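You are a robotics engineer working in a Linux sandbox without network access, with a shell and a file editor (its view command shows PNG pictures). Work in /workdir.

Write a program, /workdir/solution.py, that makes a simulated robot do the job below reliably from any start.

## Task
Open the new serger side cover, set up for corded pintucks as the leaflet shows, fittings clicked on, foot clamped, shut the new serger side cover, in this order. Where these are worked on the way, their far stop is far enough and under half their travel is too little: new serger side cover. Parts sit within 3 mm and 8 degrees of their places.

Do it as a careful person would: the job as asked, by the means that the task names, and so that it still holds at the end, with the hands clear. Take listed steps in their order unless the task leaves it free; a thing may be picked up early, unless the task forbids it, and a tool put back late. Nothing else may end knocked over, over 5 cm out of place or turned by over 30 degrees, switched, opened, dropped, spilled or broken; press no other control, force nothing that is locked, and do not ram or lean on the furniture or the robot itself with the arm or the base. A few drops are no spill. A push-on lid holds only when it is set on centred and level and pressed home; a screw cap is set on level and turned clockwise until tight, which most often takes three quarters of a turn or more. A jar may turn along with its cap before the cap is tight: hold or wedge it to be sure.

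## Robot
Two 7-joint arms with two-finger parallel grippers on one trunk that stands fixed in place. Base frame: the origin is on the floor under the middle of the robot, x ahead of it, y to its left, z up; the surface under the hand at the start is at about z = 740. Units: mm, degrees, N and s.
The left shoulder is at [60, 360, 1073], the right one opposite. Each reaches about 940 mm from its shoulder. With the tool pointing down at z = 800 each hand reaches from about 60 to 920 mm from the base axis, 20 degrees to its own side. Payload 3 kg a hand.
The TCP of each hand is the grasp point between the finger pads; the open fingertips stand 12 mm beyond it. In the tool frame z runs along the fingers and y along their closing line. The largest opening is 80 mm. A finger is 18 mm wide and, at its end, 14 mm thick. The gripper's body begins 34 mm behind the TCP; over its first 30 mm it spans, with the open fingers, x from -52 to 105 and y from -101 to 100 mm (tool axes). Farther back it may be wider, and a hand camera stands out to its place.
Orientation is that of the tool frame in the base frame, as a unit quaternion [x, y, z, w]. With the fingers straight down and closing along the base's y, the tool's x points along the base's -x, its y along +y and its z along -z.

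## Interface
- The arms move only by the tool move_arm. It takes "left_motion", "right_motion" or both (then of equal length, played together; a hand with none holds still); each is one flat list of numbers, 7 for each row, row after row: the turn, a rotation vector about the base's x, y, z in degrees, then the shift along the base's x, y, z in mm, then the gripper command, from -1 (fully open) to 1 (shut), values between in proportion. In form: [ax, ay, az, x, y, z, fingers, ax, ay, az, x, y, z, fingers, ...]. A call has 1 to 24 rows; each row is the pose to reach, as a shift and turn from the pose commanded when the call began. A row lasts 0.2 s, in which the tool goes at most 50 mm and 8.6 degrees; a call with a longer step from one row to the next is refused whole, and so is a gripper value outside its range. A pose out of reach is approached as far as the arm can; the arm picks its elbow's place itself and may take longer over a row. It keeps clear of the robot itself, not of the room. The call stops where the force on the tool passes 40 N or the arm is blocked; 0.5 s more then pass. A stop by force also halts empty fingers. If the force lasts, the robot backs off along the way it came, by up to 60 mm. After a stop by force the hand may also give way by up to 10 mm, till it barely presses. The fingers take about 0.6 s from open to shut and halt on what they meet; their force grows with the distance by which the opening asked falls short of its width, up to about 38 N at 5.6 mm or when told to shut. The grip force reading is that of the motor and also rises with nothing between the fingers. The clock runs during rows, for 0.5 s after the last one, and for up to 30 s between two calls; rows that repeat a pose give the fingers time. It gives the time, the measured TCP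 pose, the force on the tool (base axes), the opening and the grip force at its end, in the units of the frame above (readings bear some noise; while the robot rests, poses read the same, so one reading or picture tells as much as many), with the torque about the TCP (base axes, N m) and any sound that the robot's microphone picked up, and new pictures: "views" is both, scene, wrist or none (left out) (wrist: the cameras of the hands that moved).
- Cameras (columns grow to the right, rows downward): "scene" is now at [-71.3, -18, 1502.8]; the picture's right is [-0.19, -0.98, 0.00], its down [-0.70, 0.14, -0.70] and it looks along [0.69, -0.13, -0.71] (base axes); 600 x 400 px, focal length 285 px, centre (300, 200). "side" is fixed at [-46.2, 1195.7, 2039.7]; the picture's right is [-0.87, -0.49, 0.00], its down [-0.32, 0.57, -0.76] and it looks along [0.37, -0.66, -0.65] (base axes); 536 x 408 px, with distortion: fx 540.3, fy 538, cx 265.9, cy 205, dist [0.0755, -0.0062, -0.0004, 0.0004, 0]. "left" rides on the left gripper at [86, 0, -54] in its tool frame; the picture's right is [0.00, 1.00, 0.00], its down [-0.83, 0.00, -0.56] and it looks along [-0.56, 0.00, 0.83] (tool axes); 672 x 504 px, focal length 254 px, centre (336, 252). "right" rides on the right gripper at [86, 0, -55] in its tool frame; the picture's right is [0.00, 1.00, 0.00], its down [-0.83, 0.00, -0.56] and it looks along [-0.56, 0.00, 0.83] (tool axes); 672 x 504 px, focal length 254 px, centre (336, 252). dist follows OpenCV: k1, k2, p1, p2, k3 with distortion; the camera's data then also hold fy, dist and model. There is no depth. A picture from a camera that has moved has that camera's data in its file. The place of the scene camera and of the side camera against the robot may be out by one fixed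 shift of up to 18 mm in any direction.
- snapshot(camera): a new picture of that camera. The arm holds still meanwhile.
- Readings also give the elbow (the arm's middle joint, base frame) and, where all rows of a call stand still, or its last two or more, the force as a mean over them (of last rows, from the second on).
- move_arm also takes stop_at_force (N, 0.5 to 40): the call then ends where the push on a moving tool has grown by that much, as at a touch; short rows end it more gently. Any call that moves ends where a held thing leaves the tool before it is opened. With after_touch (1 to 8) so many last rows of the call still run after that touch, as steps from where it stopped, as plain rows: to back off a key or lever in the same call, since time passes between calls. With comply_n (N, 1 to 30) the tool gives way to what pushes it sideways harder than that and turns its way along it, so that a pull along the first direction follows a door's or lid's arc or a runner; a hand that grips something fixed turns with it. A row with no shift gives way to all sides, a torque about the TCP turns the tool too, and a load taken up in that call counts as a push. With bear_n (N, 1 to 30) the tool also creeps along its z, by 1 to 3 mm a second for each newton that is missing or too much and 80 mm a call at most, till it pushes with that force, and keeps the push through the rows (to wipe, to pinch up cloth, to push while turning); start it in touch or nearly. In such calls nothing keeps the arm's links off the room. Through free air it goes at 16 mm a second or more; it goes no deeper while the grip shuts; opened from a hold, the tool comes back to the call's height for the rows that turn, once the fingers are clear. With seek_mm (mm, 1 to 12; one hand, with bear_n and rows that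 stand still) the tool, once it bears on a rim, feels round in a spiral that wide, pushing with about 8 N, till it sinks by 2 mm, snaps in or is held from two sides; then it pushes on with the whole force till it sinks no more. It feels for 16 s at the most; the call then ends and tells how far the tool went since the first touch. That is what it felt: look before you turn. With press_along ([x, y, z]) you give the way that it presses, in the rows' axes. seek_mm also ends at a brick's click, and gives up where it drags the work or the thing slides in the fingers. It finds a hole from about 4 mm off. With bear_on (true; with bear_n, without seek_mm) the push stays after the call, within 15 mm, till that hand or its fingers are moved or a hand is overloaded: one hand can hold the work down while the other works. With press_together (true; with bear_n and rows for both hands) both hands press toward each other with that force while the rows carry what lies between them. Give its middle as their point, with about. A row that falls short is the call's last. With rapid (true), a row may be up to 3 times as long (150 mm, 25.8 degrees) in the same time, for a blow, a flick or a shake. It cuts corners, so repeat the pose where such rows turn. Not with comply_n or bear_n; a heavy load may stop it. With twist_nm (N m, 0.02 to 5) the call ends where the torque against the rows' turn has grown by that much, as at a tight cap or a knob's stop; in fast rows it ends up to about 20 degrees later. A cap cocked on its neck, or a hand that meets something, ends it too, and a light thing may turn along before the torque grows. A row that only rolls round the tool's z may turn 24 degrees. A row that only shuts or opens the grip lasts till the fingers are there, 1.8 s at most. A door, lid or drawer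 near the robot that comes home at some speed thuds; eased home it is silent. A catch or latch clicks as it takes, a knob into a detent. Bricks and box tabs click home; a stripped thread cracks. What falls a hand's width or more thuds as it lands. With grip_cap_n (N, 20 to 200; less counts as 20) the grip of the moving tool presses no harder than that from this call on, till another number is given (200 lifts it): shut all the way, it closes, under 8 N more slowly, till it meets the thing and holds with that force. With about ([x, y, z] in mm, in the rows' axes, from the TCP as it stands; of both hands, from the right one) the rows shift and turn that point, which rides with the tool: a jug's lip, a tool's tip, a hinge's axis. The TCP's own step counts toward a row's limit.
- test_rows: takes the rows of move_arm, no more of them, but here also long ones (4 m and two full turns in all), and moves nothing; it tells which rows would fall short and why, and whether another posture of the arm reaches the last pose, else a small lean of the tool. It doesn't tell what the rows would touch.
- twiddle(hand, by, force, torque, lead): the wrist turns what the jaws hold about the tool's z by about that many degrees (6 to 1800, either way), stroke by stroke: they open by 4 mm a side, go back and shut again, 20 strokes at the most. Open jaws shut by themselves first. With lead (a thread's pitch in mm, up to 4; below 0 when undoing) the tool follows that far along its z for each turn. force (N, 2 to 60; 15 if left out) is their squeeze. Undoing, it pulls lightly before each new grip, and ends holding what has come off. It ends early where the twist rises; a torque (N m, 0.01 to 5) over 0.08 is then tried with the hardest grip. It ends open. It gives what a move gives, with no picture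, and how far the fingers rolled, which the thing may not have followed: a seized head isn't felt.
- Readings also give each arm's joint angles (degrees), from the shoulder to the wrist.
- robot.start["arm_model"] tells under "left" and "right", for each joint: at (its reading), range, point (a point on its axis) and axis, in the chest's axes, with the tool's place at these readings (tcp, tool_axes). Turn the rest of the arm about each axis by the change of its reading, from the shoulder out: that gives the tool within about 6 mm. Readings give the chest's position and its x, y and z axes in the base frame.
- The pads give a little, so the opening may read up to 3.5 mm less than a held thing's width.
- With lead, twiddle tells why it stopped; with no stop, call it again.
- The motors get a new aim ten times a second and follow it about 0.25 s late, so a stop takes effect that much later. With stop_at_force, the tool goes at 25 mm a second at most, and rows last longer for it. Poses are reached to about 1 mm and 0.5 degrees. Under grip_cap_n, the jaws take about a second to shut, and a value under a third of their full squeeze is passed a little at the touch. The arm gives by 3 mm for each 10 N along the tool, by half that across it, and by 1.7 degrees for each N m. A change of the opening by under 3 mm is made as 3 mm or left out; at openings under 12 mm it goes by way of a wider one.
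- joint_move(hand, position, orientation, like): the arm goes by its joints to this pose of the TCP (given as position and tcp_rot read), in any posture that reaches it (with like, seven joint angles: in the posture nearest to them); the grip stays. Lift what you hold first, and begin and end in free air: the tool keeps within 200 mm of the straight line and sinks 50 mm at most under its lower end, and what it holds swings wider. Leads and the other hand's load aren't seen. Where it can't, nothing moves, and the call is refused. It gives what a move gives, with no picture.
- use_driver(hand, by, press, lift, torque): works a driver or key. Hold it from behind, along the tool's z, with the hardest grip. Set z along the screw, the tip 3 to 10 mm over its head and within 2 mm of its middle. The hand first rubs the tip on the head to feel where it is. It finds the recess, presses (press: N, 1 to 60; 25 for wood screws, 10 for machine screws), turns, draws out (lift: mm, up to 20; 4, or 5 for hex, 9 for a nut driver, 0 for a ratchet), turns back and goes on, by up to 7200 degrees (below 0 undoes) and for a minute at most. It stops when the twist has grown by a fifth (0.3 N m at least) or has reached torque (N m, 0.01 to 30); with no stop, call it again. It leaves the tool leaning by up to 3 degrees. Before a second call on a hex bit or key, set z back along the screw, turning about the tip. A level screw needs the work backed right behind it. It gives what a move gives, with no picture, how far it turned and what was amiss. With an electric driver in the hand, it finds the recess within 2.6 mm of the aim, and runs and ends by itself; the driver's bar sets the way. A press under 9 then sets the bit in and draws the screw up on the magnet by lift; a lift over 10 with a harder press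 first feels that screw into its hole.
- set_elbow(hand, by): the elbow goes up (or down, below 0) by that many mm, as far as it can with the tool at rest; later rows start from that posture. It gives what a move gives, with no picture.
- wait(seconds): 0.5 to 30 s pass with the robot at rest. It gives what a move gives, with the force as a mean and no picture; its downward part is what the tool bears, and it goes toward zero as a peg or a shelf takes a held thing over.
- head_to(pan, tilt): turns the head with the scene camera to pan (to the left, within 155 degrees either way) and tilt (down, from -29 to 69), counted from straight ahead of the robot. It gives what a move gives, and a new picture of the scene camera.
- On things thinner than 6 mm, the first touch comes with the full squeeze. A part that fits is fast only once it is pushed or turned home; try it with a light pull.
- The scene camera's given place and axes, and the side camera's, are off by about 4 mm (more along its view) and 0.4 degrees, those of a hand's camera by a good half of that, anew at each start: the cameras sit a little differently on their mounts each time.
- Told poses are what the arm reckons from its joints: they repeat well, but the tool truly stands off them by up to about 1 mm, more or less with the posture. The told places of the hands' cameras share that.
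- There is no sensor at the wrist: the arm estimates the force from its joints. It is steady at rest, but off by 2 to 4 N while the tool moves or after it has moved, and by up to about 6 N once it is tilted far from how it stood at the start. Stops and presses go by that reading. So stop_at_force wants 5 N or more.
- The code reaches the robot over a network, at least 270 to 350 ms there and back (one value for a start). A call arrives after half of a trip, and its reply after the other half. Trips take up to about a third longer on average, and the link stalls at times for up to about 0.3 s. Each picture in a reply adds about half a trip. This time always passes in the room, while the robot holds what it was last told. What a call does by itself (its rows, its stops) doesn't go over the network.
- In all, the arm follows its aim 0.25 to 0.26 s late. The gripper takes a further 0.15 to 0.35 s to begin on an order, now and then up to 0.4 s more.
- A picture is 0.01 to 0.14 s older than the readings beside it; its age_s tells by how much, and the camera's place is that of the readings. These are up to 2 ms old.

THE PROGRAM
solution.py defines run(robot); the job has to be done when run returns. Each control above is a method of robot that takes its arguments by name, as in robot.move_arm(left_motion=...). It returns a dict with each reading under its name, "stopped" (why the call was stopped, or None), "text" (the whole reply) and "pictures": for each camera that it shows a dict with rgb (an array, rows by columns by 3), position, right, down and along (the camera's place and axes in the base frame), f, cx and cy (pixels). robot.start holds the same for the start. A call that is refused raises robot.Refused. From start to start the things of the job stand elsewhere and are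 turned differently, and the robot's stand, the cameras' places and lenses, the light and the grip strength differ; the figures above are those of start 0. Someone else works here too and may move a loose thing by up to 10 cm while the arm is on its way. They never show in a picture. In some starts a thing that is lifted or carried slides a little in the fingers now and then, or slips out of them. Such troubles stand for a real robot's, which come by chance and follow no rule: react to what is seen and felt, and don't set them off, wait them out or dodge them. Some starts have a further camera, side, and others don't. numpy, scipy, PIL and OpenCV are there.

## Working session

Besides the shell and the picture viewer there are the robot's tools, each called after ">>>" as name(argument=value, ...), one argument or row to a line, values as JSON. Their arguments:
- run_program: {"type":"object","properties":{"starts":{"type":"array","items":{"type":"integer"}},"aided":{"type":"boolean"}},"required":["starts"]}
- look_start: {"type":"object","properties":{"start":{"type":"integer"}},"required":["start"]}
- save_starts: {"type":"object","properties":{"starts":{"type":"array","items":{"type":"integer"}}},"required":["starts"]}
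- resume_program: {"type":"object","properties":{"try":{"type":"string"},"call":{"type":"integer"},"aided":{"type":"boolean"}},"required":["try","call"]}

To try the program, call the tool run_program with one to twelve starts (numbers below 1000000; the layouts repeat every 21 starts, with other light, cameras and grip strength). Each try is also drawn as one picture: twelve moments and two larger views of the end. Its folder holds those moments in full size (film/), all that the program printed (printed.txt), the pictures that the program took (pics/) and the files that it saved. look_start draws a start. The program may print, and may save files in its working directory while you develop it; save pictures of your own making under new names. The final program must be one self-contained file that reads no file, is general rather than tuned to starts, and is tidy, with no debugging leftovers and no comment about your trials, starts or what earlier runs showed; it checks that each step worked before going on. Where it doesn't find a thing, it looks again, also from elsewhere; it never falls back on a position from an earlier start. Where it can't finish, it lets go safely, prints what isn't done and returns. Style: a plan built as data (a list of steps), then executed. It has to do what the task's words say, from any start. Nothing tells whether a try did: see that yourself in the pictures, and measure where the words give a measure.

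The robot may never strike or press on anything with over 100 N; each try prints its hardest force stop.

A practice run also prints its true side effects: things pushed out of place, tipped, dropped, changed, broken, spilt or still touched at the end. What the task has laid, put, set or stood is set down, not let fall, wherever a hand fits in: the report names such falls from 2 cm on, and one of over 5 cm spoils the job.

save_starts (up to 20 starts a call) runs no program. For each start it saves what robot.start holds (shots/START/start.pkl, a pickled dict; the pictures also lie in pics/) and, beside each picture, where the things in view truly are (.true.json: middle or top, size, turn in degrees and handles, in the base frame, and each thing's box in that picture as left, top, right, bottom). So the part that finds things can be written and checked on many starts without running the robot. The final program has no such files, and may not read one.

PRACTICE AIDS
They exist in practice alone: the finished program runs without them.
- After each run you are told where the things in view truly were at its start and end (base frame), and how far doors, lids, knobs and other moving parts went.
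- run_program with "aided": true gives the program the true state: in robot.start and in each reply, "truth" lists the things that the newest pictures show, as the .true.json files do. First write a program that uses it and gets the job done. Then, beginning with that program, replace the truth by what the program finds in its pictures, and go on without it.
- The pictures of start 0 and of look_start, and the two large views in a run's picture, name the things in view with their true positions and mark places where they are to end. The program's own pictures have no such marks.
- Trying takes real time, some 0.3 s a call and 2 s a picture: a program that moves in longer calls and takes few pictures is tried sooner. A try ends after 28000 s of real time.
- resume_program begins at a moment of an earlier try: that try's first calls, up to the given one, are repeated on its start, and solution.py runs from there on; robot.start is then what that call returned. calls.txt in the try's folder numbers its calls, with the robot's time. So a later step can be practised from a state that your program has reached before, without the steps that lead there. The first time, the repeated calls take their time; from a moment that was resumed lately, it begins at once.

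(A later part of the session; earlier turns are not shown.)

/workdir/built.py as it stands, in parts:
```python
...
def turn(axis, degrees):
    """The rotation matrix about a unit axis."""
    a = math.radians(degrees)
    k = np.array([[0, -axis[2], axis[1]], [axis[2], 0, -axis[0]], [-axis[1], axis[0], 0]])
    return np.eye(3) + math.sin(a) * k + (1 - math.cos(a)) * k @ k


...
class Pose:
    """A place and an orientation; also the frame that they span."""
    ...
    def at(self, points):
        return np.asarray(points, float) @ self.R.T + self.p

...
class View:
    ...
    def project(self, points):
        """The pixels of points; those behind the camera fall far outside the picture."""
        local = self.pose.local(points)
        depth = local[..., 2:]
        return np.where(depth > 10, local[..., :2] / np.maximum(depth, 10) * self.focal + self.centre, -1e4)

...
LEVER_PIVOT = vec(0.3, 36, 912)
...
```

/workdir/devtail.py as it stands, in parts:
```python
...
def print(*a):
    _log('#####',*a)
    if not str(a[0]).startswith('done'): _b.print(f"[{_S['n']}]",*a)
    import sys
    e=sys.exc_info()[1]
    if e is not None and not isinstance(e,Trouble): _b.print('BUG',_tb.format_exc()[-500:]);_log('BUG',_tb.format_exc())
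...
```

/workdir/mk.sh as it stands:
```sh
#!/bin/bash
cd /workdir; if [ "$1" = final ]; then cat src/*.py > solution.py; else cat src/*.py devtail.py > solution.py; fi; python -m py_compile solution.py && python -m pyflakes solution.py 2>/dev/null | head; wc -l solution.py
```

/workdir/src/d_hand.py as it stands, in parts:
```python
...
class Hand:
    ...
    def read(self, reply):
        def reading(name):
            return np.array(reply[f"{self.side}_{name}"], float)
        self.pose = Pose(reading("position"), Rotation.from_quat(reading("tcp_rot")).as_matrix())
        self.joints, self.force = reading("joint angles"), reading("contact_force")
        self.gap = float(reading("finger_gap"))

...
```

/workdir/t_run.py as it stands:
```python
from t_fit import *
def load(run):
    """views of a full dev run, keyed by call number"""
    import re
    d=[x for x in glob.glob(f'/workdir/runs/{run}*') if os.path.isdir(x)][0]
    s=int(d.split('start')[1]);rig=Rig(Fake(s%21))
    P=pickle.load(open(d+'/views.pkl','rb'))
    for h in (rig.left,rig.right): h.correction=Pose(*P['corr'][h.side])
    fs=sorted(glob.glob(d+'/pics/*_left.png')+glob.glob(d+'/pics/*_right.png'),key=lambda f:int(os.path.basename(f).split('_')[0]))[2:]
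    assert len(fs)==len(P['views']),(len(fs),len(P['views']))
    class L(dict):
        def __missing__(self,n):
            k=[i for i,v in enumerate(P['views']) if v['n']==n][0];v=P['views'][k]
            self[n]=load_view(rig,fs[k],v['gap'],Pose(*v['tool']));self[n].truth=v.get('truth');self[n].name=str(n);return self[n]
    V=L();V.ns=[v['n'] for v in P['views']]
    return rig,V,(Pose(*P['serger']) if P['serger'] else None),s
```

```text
truly, parts that move: new serger side cover turns from 0 (shut) to 55 (open) degrees: -0 at the start, -0 to 55 on the way, 0 at the end; new serger hem selector slides from 0 (shut) to 14 (open) mm: -0 at the start, -0 to -0 on the way, -0 at the end; new serger stitch length dial turns from 0 (shut) to 180 (open) degrees: 90 at the start, 90 to 90 on the way, 90 at the end; new serger speed slider slides from 0 (shut) to 20 (open) mm: 0 at the start, 0 to 0 on the way, 0 at the end; new serger presser foot lever turns from 0 (shut) to 50 (open) degrees: 0 at the start, 0 to 0 on the way, 0 at the end; new serger threading door turns from 0 (shut) to 85 (open) degrees: -0 at the start, -0 to -0 on the way, -0 at the end; new serger presser bar slides from 0 (shut) to 7 (open) mm: 0 at the start, 0 to 3 on the way, 3 at the end; new serger needle bar slides from 0 (shut) to 14 (open) mm: -0 at the start, -0 to -0 on the way, -0 at the end
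calls 518 cpu 142

start 156: the program ran to its end; ended at 1154 s after 551 calls; force stops 1, the hardest at 40 N; side effects: none; picture: runs/057_start156/film.png
truly, at the start (base frame, mm): new serger side cover middle [479.0, 131.0, 809.0], turned to -0.0 degrees (shut 0.0, open 55.0); corded tuck foot middle [605.0, 420.0, 764.0], turned -90.0 degrees; cone holder middle [612.0, -165.0, 762.0], turned -122.0 degrees; serger cone middle [773.0, -327.0, 796.0], turned -70.0 degrees; cone holder middle [575.0, -318.0, 762.0], turned -74.0 degrees; serger cone middle [660.0, -354.0, 796.0], turned -104.0 degrees; cone holder middle [541.0, -441.0, 762.0], turned -68.0 degrees; serger cone middle [712.0, -222.0, 796.0], turned -65.0 degrees; cord reel middle [514.0, -173.0, 758.0], turned -119.0 degrees; pintuck guide middle [609.0, 369.0, 763.0], turned -90.0 degrees; reel cap middle [515.0, -240.0, 746.0], turned -102.0 degrees; thread bar middle [902.0, -188.0, 840.0], turned -171.0 degrees; new serger stitch length dial middle [622.0, -133.0, 962.0], turned to 90.0 degrees (shut 0.0, open 180.0); new serger hem selector middle [571.0, -82.0, 964.0], slid to -0.0 (shut 0.0, open 14.0); new serger presser foot lever middle [491.0, 198.0, 912.0], turned to 0.0 degrees (shut 0.0, open 50.0); new serger speed slider middle [526.0, 50.0, 959.0], slid to 0.0 (shut 0.0, open 20.0)
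truly, at the end (base frame, mm): new serger side cover middle [479.0, 131.0, 809.0], turned to 0.0 degrees (shut 0.0, open 55.0); corded tuck foot middle [514.0, 93.0, 859.0], turned -68.0 degrees; cone holder middle [771.0, -94.0, 971.0], turned -72.0 degrees; serger cone middle [724.0, 46.0, 1009.0], turned -65.0 degrees; cone holder middle [750.0, -21.0, 971.0], turned -154.0 degrees; serger cone middle [751.0, -22.0, 1009.0], turned 145.0 degrees; cone holder middle [726.0, 47.0, 971.0], turned 117.0 degrees; serger cone middle [771.0, -96.0, 1009.0], turned -40.0 degrees; cord reel middle [685.0, -131.0, 967.0], turned 5.0 degrees; pintuck guide middle [470.0, 82.0, 856.0], turned -70.0 degrees; reel cap middle [685.0, -130.0, 991.0], turned -72.0 degrees; thread bar middle [686.0, -22.0, 1198.0], turned -70.0 degrees
truly, parts that move: new serger side cover turns from 0 (shut) to 55 (open) degrees: -0 at the start, -0 to 55 on the way, 0 at the end; new serger stitch length dial turns from 0 (shut) to 180 (open) degrees: 90 at the start, 90 to 90 on the way, 90 at the end; new serger hem selector slides from 0 (shut) to 14 (open) mm: -0 at the start, -0 to -0 on the way, -0 at the end; new serger presser foot lever turns from 0 (shut) to 50 (open) degrees: 0 at the start, 0 to 50 on the way, 50 at the end; new serger speed slider slides from 0 (shut) to 20 (open) mm: 0 at the start, 0 to 0 on the way, 0 at the end; new serger presser bar slides from 0 (shut) to 7 (open) mm: 0 at the start, 0 to 6.5 on the way, 6.5 at the end; new serger needle bar slides from 0 (shut) to 14 (open) mm: -0 at the start, -0 to -0 on the way, -0 at the end; new serger looper cover turns from 0 (shut) to 80 (open) degrees: 0 at the start, 0 to 0 on the way, 0 at the end
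[187] trouble: click the guide into its pocket: the fingers have missed the guide
calls 551 cpu 131

start 157: the program ran to its end; ended at 1409 s after 647 calls; force stops 1, the hardest at 40 N; side effects: none; picture: runs/057_start157/film.png
truly, at the start (base frame, mm): new serger side cover middle [429.0, -19.0, 809.0], turned to -0.0 degrees (shut 0.0, open 55.0); corded tuck foot middle [541.0, 328.0, 764.0], turned -96.0 degrees; cone holder middle [530.0, -390.0, 762.0], turned -81.0 degrees; serger cone middle [626.0, -480.0, 796.0], turned -94.0 degrees; cone holder middle [450.0, -387.0, 762.0], turned -82.0 degrees; serger cone middle [717.0, -536.0, 796.0], turned -70.0 degrees; cone holder middle [538.0, -595.0, 762.0], turned -86.0 degrees; serger cone middle [652.0, -400.0, 796.0], turned -103.0 degrees; cord reel middle [505.0, -307.0, 758.0], turned -118.0 degrees; pintuck guide middle [539.0, 277.0, 763.0], turned -96.0 degrees; reel cap middle [455.0, -501.0, 746.0], turned -96.0 degrees; thread bar middle [887.0, -411.0, 840.0], turned 154.0 degrees; new serger stitch length dial middle [572.0, -283.0, 962.0], turned to 90.0 degrees (shut 0.0, open 180.0); new serger hem selector middle [521.0, -232.0, 964.0], slid to -0.0 (shut 0.0, open 14.0); new serger presser foot lever middle [441.0, 48.0, 912.0], turned to 0.0 degrees (shut 0.0, open 50.0); new serger threading door middle [524.0, -231.0, 850.0], turned to -0.0 degrees (shut 0.0, open 85.0)
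truly, at the end (base frame, mm): new serger side cover middle [429.0, -19.0, 809.0], turned to 0.0 degrees (shut 0.0, open 55.0); corded tuck foot middle [464.0, -58.0, 859.0], turned -69.0 degrees; cone holder middle [721.0, -244.0, 971.0], turned 17.0 degrees; serger cone middle [675.0, -104.0, 1009.0], turned -94.0 degrees; cone holder middle [675.0, -103.0, 971.0], turned 123.0 degrees; serger cone middle [700.0, -173.0, 1009.0], turned -30.0 degrees; cone holder middle [700.0, -171.0, 971.0], turned 3.0 degrees; serger cone middle [720.0, -246.0, 1009.0], turned -67.0 degrees; cord reel middle [635.0, -281.0, 967.0], turned -80.0 degrees; pintuck guide middle [420.0, -68.0, 856.0], turned -70.0 degrees; reel cap middle [635.0, -280.0, 991.0], turned -80.0 degrees; thread bar middle [636.0, -172.0, 1198.0], turned -70.0 degrees; new serger stitch length dial middle [572.0, -283.0, 962.0], turned to 90.0 degrees (shut 0.0, open 180.0); new serger hem selector middle [521.0, -232.0, 964.0], slid to -0.0 (shut 0.0, open 14.0)
truly, parts that move: new serger side cover turns from 0 (shut) to 55 (open) degrees: -0 at the start, -0 to 55 on the way, 0 at the end; new serger stitch length dial turns from 0 (shut) to 180 (open) degrees: 90 at the start, 90 to 90 on the way, 90 at the end; new serger hem selector slides from 0 (shut) to 14 (open) mm: -0 at the start, -0 to -0 on the way, -0 at the end; new serger presser foot lever turns from 0 (shut) to 50 (open) degrees: 0 at the start, 0 to 50 on the way, 50 at the end; new serger threading door turns from 0 (shut) to 85 (open) degrees: -0 at the start, -0 to -0 on the way, -0 at the end; new serger speed slider slides from 0 (shut) to 20 (open) mm: 0 at the start, 0 to 0 on the way, 0 at the end; new serger presser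 bar slides from 0 (shut) to 7 (open) mm: 0 at the start, 0 to 6.6 on the way, 6.6 at the end; new serger needle bar slides from 0 (shut) to 14 (open) mm: -0 at the start, -0 to -0 on the way, -0 at the end
[53] trouble: lay the foot ready on the needle plate: what was gripped has slipped out of the fingers
[467] trouble: put the cord reel on the front pin: what was gripped has slipped out of the fingers
calls 647 cpu 176
```

```bash
cd /workdir; awk '/done: open the side/,/done: click the guide/' runs/057_start155/log.txt | grep -v "grip (" | cut -c1-200 | head -60; grep -h "40 N" runs/057_start*/log.txt | cut -c1-150
```

```text
[117 t259] ##### done: open the side cover
[121 t268]   ROUTE END right [34.0, 4.0, 15.0, 137.0, -2.0, 39.0, 31.0] planned [38.0, 4.0, 11.0, 138.0, -1.0, 38.0, 30.0]
[122 t269]   look right [-115.0, -69.9, 925.5] az 20 tilt -0 gap 79.9
[122 t269]   plate [-0.1, -0.3, 0.5] yaw 0.1 lean 0
[122 t269]   at plate foot [-63.0, -70.2, 855.0] -89.8
[129 t285]   touch short 2.1 [-82.0, -70.5, 869.6]
[143 t313]   look right [-115.3, -69.6, 924.9] az 20 tilt -0 gap 79.5
[143 t313]   plate [0.1, -0.3, 0.5] yaw -0.0 lean 0
[143 t313]   at plate foot [-28.6, -69.8, 855.0] -86.9
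[150 t328]   call move_arm right [-48.7, -70.9, 869.6] F [0.8, 0.5, 4.1] gap 29.6 [] stopped in row 9 (right hand): the force 
[150 t328]   touch short 2.1 [-48.7, -70.9, 869.6]
[162 t349]   look right [-114.7, -69.9, 924.7] az 20 tilt 0 gap 79.5
[162 t349]   plate [0.2, -0.5, 0.3] yaw 0.0 lean 0
[162 t349]   at plate foot [-30.2, -71.4, 855.0] -91.3
[162 t349] ##### done: slide the foot under the presser bar
[171 t369]   call move_arm left [-26.3, 47.3, 915.1] F [-2.8, -0.4, 1.7] gap 0.0 ['heard: click']  
[174 t374] ##### done: clamp the foot with the lever
[179 t383]   look right [-114.6, -70.0, 925.1] az 20 tilt -0 gap 79.5
[179 t383]   plate [0.8, -0.5, 0.2] yaw -0.0 lean 0
[179 t383]   at plate foot [-30.2, -71.6, 855.0] -91.0
[187 t400]   call move_arm right [-48.4, -72.4, 869.8] F [-0.2, 1.6, 3.3] gap 30.0 [] stopped in row 9 (right hand): the force 
[187 t400]   touch short 2.6 [-48.4, -72.4, 869.8]
[202 t427]   look right [-114.9, -69.9, 925.1] az 20 tilt 0 gap 79.9
[202 t427]   plate [0.5, -0.5, 0.1] yaw -0.1 lean 0
[202 t427]   at plate foot [-29.5, -71.7, 855.0] -90.0
[202 t427] ##### done: try the foot with a light pull
[204 t429]   look right [-114.9, -69.9, 925.1] az 20 tilt 0 gap 79.9
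[204 t429]   plate [0.5, -0.5, 0.0] yaw -0.1 lean 0
[204 t429]   at plate guide [-115.9, -117.8, 855.0] -41.1
[213 t448]   call move_arm right [-114.3, -122.3, 875.3] F [-0.8, 1.0, 3.5] gap 14.1 [] stopped in row 8 (right hand): the force 
[213 t448]   touch short 3.3 [-114.3, -122.3, 875.3]
[215 t451]   HOLD guide 9.6
[219 t458]   call move_arm right [-75.9, -70.2, 871.3] F [0.1, -0.6, 3.7] gap 9.6 [] stopped in row 5 (right hand): the force 
[219 t458]   touch short 4.5 [-75.9, -70.2, 871.3]
[219 t458]   set_down height 1.4
[225 t468]   call move_arm right [-75.4, -69.7, 879.6] F [1.2, 0.5, 2.9] gap 0.0 [] stopped in row 9 (right hand): the force 
[225 t468]   touch short 4.6 [-75.4, -69.7, 879.6]
[229 t474]   call move_arm right [-76.0, -69.7, 878.0] F [2.0, -2.4, 23.6] gap 0.0 ['heard: snap']  
[230 t475]   press True [-75.9, -69.7, 878.4]
[232 t478] ##### done: click the guide into its pocket
[185 t396]   call move_arm right [-113.9, -122.4, 876.1] F [0.7, 2.1, 1.8] gap 12.8 [] stopped in row 1 (right hand): the force on the tool passed its
[292 t650]   call move_arm right [-113.2, -122.3, 877.2] F [-2.3, -1.6, 0.1] gap 9.5 [] stopped in row 1 (right hand): the force on the tool passed it
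```

```bash
cd /workdir && for s in 146 147 149 150 152 155 157; do echo "== $s"; awk '/done: slide the foot/,/done: clamp the foot/' runs/057_start$s/log.txt | grep -v "grip (\|#####" | cut -c1-220; done; echo; awk '/done: slide the foot/,/done: clamp the foot/' runs/054_start134/log.txt | cut -c1-200; sed -n 163,176p runs/057_start155/calls.txt | cut -c1-260; ls runs/057_start155 runs/057_start155/film | head -60 | tr '\n' ' '
```

```text
== 146
[148 t320]   call move_arm left [-27.1, 47.1, 917.6] F [-1.6, 3.4, 1.9] gap 0.0 ['heard: click']  
== 147
[147 t326]   call move_arm left [-27.5, 46.9, 916.7] F [-1.5, 1.1, 0.9] gap 0.0 ['heard: click']  
== 149
[145 t324]   call move_arm left [-27.9, 47.2, 916.9] F [-3.2, 0.1, 0.1] gap 0.0 ['heard: click']  
== 150
[149 t327]   call move_arm left [-27.7, 47.6, 916.5] F [-0.6, -3.4, 0.1] gap 0.0 ['heard: click']  
== 152
[150 t327]   call move_arm left [-27.6, 47.3, 917.0] F [-2.2, -2.7, -2.4] gap 0.0 ['heard: click']  
== 155
[171 t369]   call move_arm left [-26.3, 47.3, 915.1] F [-2.8, -0.4, 1.7] gap 0.0 ['heard: click']  
== 157
[247 t562]   call move_arm left [-27.5, 47.5, 917.0] F [1.3, -0.9, 2.1] gap 0.0 ['heard: click']  

[174 t345] ##### done: slide the foot under the presser bar
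[175 t347]   grip (0,) 0.0
[182 t363]   call move_arm left [-27.5, 46.7, 916.8] F [1.6, -1.3, 3.7] gap 0.0 ['heard: click']  
[184 t366]   grip (0,) 0.0
[185 t368] ##### done: clamp the foot with the lever
163 362.3 s move_arm
164 363.6 s move_arm
165 367.2 s move_arm
166 368.7 s move_arm
167 370.2 s move_arm
168 371.4 s move_arm
169 373.7 s move_arm
170 376.1 s joint_move
171 378.4 s joint_move
172 380.7 s joint_move
173 382.0 s joint_move
174 383.0 s move_arm
175 385.0 s move_arm
176 387.9 s joint_move
runs/057_start155: calls.txt film film.png log.txt pics printed.txt solution.py state_0.b64 state_103.b64 state_117.b64 state_162.b64 state_174.b64 state_202.b64 state_232.b64 state_259.b64 state_283.b64 state_305.b64 state_31.b64 state_324.b64 state_349.b64 state_369.b64 state_396.b64 state_437.b64 state_466.b64 state_476.b64 state_503.b64 state_515.b64 state_63.b64 views.pkl  runs/057_start155/film: 00_0s.png 01_33s.png 02_98s.png 03_141s.png 04_199s.png 05_281s.png 06_351s.png 07_484s.png 08_669s.png 09_828s.png 10_969s.png 11_1086s.png 
```

```bash
cd /workdir && python - <<'E'
import cv2,numpy as np
a=[cv2.imread(f'runs/057_start155/film/{n}.png') for n in ('06_351s','07_484s')]
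print(a[0].shape)
cv2.imwrite('v/a.png',np.hstack(a))
E
cat runs/057_start155/printed.txt | head; ls runs/057_start155/pics | grep png | sed -n 20,40p | tr '\n' ' '
```

```text
(400, 640, 3)
calls 518 cpu 142
082_left.png 089_left.png 094_left.png 099_left.png 101_left.png 128_left.png 151_right.png 174_right.png 195_right.png 214_right.png 239_right.png 241_right.png 279_right.png 281_right.png 294_right.png 300_right.png 306_right.png 308_right.png 320_right.png 326_right.png 330_right.png 
```

View /workdir/v/a.png

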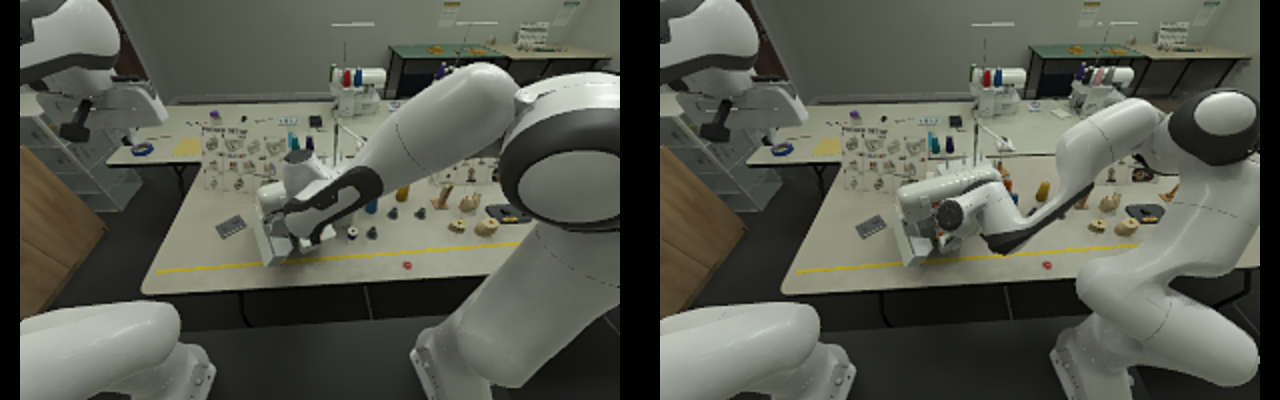

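```bash
cd /workdir && export OMP_NUM_THREADS=1 && cat > t_tmp.py <<'E'
from t_run import *
import re
rows=[]
for run in ('057_start155','057_start150'):
    rig,V,F,s=load(run)
    L=open(f'runs/{run}/log.txt').read().splitlines()
    ns=[int(re.match(r'\[(\d+)',l)[1]) for l in L if 'at plate foot' in l]
    print(ns)
    row=[]
    for n in ns[-3:-1]:
        v=V[n];im=np.uint8(np.clip(v.raw,0,1)*255)[...,::-1].copy()
        for a in (0,50):
            p=F.at(Pose(LEVER_PIVOT,turn(Y,-a)).at((-28,0,0)));q=v.project(p);print(q)
        row.append(im)
    rows.append(np.hstack(row))
cv2.imwrite('v/a.png',np.vstack(rows))
E
python t_tmp.py
```

```text
[122, 143, 162, 179, 202]
[506.9914325  423.84695969]
[484.50570499 395.79183975]
[507.10024396 423.39895952]
[484.52479553 395.59684318]
[121, 141, 157, 178]
[506.80184216 422.36502887]
[484.39161971 394.4418596 ]
[507.60731486 422.67145116]
[485.2349055  394.77710254]
```

View /workdir/v/a.png

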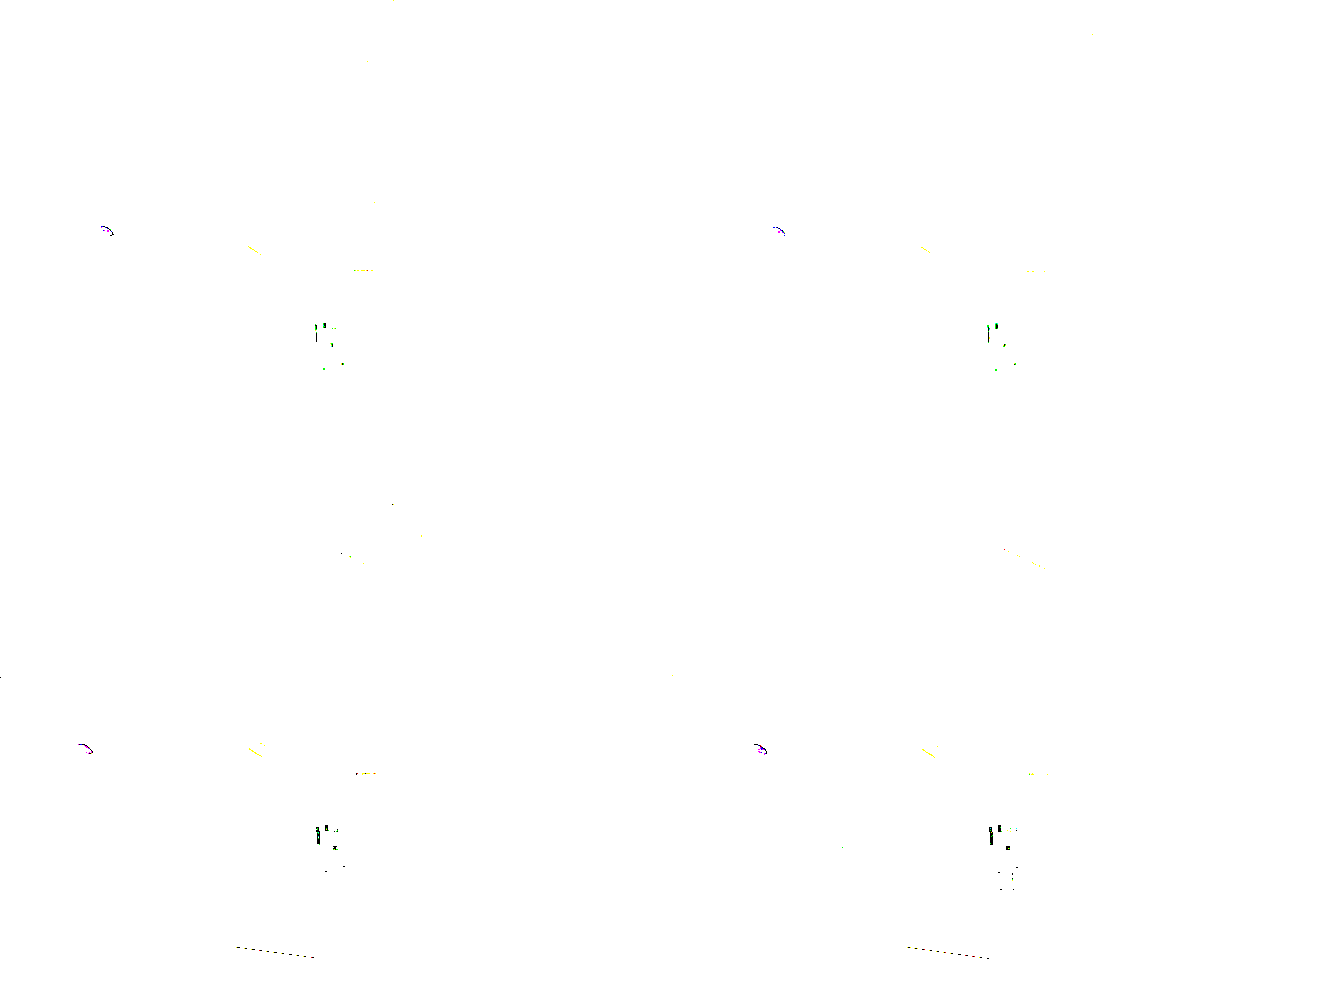

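```bash
cd /workdir && export OMP_NUM_THREADS=1 && sed -i 's/np.uint8(np.clip(v.raw,0,1)\*255)\[...,::-1\].copy()/cv2.resize(np.uint8(v.raw)[290:480,270:570,::-1],None,fx=2.2,fy=2.2,interpolation=cv2.INTER_CUBIC)/' t_tmp.py && python t_tmp.py >/dev/null
```

```text
(no output)
```

View /workdir/v/a.png

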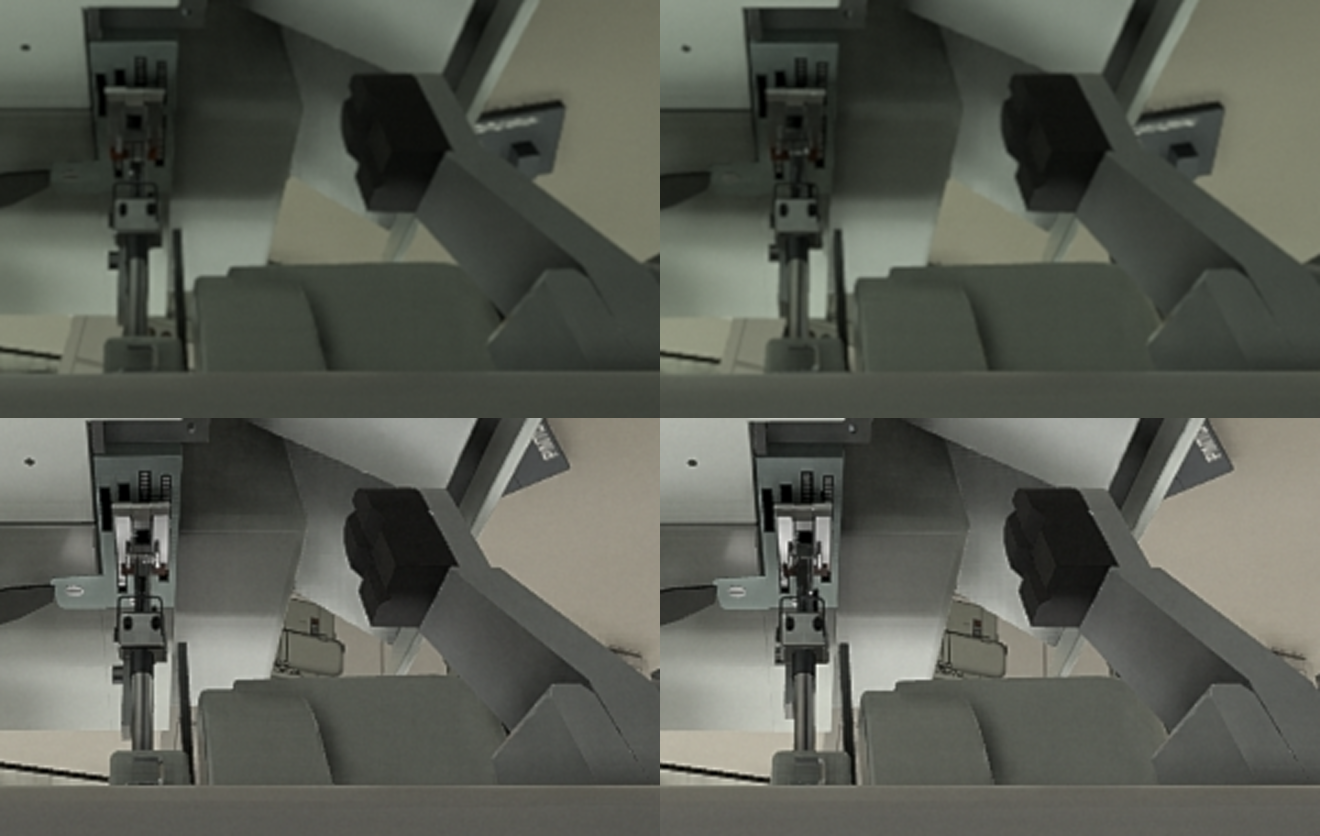

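```bash
cd /workdir && cat > solution.py <<'E'
def run(robot):
    r=robot.move_arm(left_motion=[0,0,0,0,0,0,1],views="both")
    for t in r.get('truth',[]):
        if 'presser' in str(t) or 'foot' in str(t): print(str(t)[:260])
E
sed -n 160,170p runs/057_start155/calls.txt | tr '\n' ';'; grep -n "^\[17[0-4] \|^\[16[3-9] " runs/057_start155/log.txt | cut -c1-120
```

```text
160 355.1 s joint_move;161 357.6 s joint_move;162 359.8 s joint_move;163 362.3 s move_arm;164 363.6 s move_arm;165 367.2 s move_arm;166 368.7 s move_arm;167 370.2 s move_arm;168 371.4 s move_arm;169 373.7 s move_arm;170 376.1 s joint_move;101:[163 t351]   grip (0,) 0.0
102:[171 t369]   call move_arm left [-26.3, 47.3, 915.1] F [-2.8, -0.4, 1.7] gap 0.0 ['heard: click']  
103:[173 t371]   grip (0,) 0.0
104:[174 t374] ##### done: clamp the foot with the lever
```

>>> resume_program(
  try="057_start155",
  call=169,
  aided=true,
)

```text
start 155: the program ran to its end; ended at 371 s after 1 calls; force stops 0; side effects: none; picture: runs/058_start155/film.png
truly, at the start (base frame, mm): new serger side cover middle [429.0, 81.0, 809.0], turned to -0.0 degrees (shut 0.0, open 55.0); corded tuck foot middle [546.0, 354.0, 764.0], turned -54.0 degrees; cone holder middle [483.0, -253.0, 762.0], turned -81.0 degrees; serger cone middle [715.0, -272.0, 796.0], turned -107.0 degrees; cone holder middle [583.0, -369.0, 762.0], turned -78.0 degrees; serger cone middle [683.0, -437.0, 796.0], turned -125.0 degrees; cone holder middle [574.0, -490.0, 762.0], turned -100.0 degrees; serger cone middle [618.0, -278.0, 796.0], turned -65.0 degrees; cord reel middle [483.0, -172.0, 758.0], turned -74.0 degrees; pintuck guide middle [580.0, 315.0, 763.0], turned -54.0 degrees; reel cap middle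 [340.0, -354.0, 746.0], turned -93.0 degrees; thread bar middle [934.0, -251.0, 840.0], turned -154.0 degrees; new serger hem selector middle [521.0, -132.0, 964.0], slid to -0.0 (shut 0.0, open 14.0); new serger stitch length dial middle [572.0, -183.0, 962.0], turned to 90.0 degrees (shut 0.0, open 180.0); new serger speed slider middle [476.0, 0.0, 959.0], slid to 0.0 (shut 0.0, open 20.0); new serger presser foot lever middle [441.0, 148.0, 912.0], turned to 0.0 degrees (shut 0.0, open 50.0)
truly, at the end (base frame, mm): new serger side cover middle [411.0, 130.0, 806.0], turned to 55.0 degrees (shut 0.0, open 55.0); corded tuck foot middle [464.0, 43.0, 859.0], turned -70.0 degrees; cone holder middle [483.0, -253.0, 762.0], turned -81.0 degrees; serger cone middle [715.0, -272.0, 796.0], turned -107.0 degrees; cone holder middle [583.0, -369.0, 762.0], turned -78.0 degrees; serger cone middle [683.0, -437.0, 796.0], turned -125.0 degrees; cone holder middle [574.0, -490.0, 762.0], turned -100.0 degrees; serger cone middle [618.0, -278.0, 796.0], turned -65.0 degrees; cord reel middle [483.0, -172.0, 758.0], turned -74.0 degrees; pintuck guide middle [399.0, -30.0, 862.0], turned -22.0 degrees; reel cap middle [340.0, -354.0, 746.0], turned -93.0 degrees; thread bar middle [934.0, -251.0, 840.0], turned -154.0 degrees; new serger presser foot lever middle [446.0, 150.0, 900.0], turned to 50.0 degrees (shut 0.0, open 50.0); new serger needle bar middle [465.0, 44.0, 891.0], slid to -0.0 (shut 0.0, open 14.0); new serger presser bar middle [500.0, 57.0, 892.0], slid to 6.6 (shut 0.0, open 7.0); new serger feed dog middle [464.0, 44.0, 850.0], slid to 0.0 (shut 0.0, open 5.0)
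truly, parts that move: new serger side cover turns from 0 (shut) to 55 (open) degrees: -0 at the start, -0 to 55 on the way, 55 at the end; new serger hem selector slides from 0 (shut) to 14 (open) mm: -0 at the start, -0 to -0 on the way, -0 at the end; new serger stitch length dial turns from 0 (shut) to 180 (open) degrees: 90 at the start, 90 to 90 on the way, 90 at the end; new serger speed slider slides from 0 (shut) to 20 (open) mm: 0 at the start, 0 to 0 on the way, 0 at the end; new serger presser foot lever turns from 0 (shut) to 50 (open) degrees: 0 at the start, 0 to 50 on the way, 50 at the end; new serger threading door turns from 0 (shut) to 85 (open) degrees: -0 at the start, -0 to -0 on the way, -0 at the end; new serger presser bar slides from 0 (shut) to 7 (open) mm: 0 at the start, 0 to 6.6 on the way, 6.6 at the end; new serger needle bar slides from 0 (shut) to 14 (open) mm: -0 at the start, -0 to -0 on the way, -0 at the end
{'name': 'corded tuck foot', 'centre': [464.0, 43.0, 859.0], 'size': [19.0, 42.0, 8.0], 'yaw': -70.0, 'tilt': 0, 'foot_top_z': [855.0, 863.0]}
{'name': 'cone holder', 'centre': [483.0, -253.0, 762.0], 'size': [50.0, 50.0, 44.0], 'yaw': -81.0, 'tilt': 0, 'foot_top_z': [740.0, 784.0]}
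{'name': 'serger cone', 'centre': [715.0, -272.0, 796.0], 'size': [55.0, 55.0, 112.0], 'yaw': -107.0, 'tilt': 0, 'foot_top_z': [740.0, 852.0]}
{'name': 'cone holder', 'centre': [583.0, -369.0, 762.0], 'size': [50.0, 50.0, 44.0], 'yaw': -78.0, 'tilt': 0, 'foot_top_z': [740.0, 784.0]}
{'name': 'serger cone', 'centre': [683.0, -437.0, 796.0], 'size': [55.0, 55.0, 112.0], 'yaw': -125.0, 'tilt': 0, 'foot_top_z': [740.0, 852.0]}
{'name': 'cone holder', 'centre': [574.0, -490.0, 762.0], 'size': [50.0, 50.0, 44.0], 'yaw': -100.0, 'tilt': 0, 'foot_top_z': [740.0, 784.0]}
{'name': 'serger cone', 'centre': [618.0, -278.0, 796.0], 'size': [55.0, 55.0, 112.0], 'yaw': -65.0, 'tilt': 0, 'foot_top_z': [740.0, 852.0]}
{'name': 'cord reel', 'centre': [483.0, -172.0, 758.0], 'size': [42.0, 42.0, 36.0], 'yaw': -74.0, 'tilt': 0, 'foot_top_z': [740.0, 776.0]}
{'name': 'pintuck guide', 'centre': [399.0, -30.0, 862.0], 'size': [30.0, 12.0, 15.0], 'yaw': -22.0, 'tilt': 0, 'foot_top_z': [855.0, 870.0]}
{'name': 'reel cap', 'centre': [340.0, -354.0, 746.0], 'size': [34.0, 34.0, 12.0], 'yaw': -93.0, 'tilt': 0, 'foot_top_z': [740.0, 752.0]}
{'name': 'thread bar', 'centre': [934.0, -251.0, 840.0], 'size': [260.0, 27.0, 176.0], 'yaw': -154.0, 'tilt': 1, 'foot_top_z': [750.0, 929.0]}
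{'name': 'new serger presser foot lever', 'centre': [446.0, 150.0, 900.0], 'handles': [[442.0, 149.0, 894.0]], 'moves': 'turns', 'axis': [0.34, -0.94, 0.0], 'pivot': [455.0, 154.0, 912.0], 'now': 50.0, 'shut_open': [0.0, 50.0]}
{'name': 'new serger presser bar', 'centre': [500.0, 57.0, 892.0], 'moves': 'slides', 'axis': [0.0, 0.0, -1.0], 'now': 6.6, 'shut_open': [0.0, 7.0]}
```

```bash
cd /workdir && ./mk.sh >/dev/null; export OMP_NUM_THREADS=1; cat > t_tmp.py <<'E'
from t_run import *
import re
rows=[]
for run in ('057_start155','057_start150','054_start134'):
    rig,V,F,s=load(run)
    L=open(f'runs/{run}/log.txt').read().splitlines()
    ns=[int(re.match(r'\[(\d+)',l)[1]) for l in L if 'at plate foot' in l]
    row=[]
    for n in ns[-3:]:
        v=V[n];c=np.int32(v.project(F.at((-22,-70.4,865))))
        im=np.float32(v.raw)[c[1]-35:c[1]+35,c[0]-22:c[0]+22,::-1];im=np.uint8(255*np.clip(im/np.percentile(im,98),0,1)**0.7)
        row.append(cv2.resize(im,None,fx=5,fy=5,interpolation=cv2.INTER_CUBIC))
    rows.append(np.hstack(row))
cv2.imwrite('v/a.png',np.vstack([np.hstack([rows[0],rows[1]]),np.hstack([rows[2],0*rows[2]])]))
im=cv2.imread('runs/057_start155/film.png');print(im.shape)
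E
python t_tmp.py; tail -2 runs/057_start155/calls.txt
```

```text
(1000, 1280, 3)
504 1084.2 s joint_move
505 1086.3 s joint_move
```

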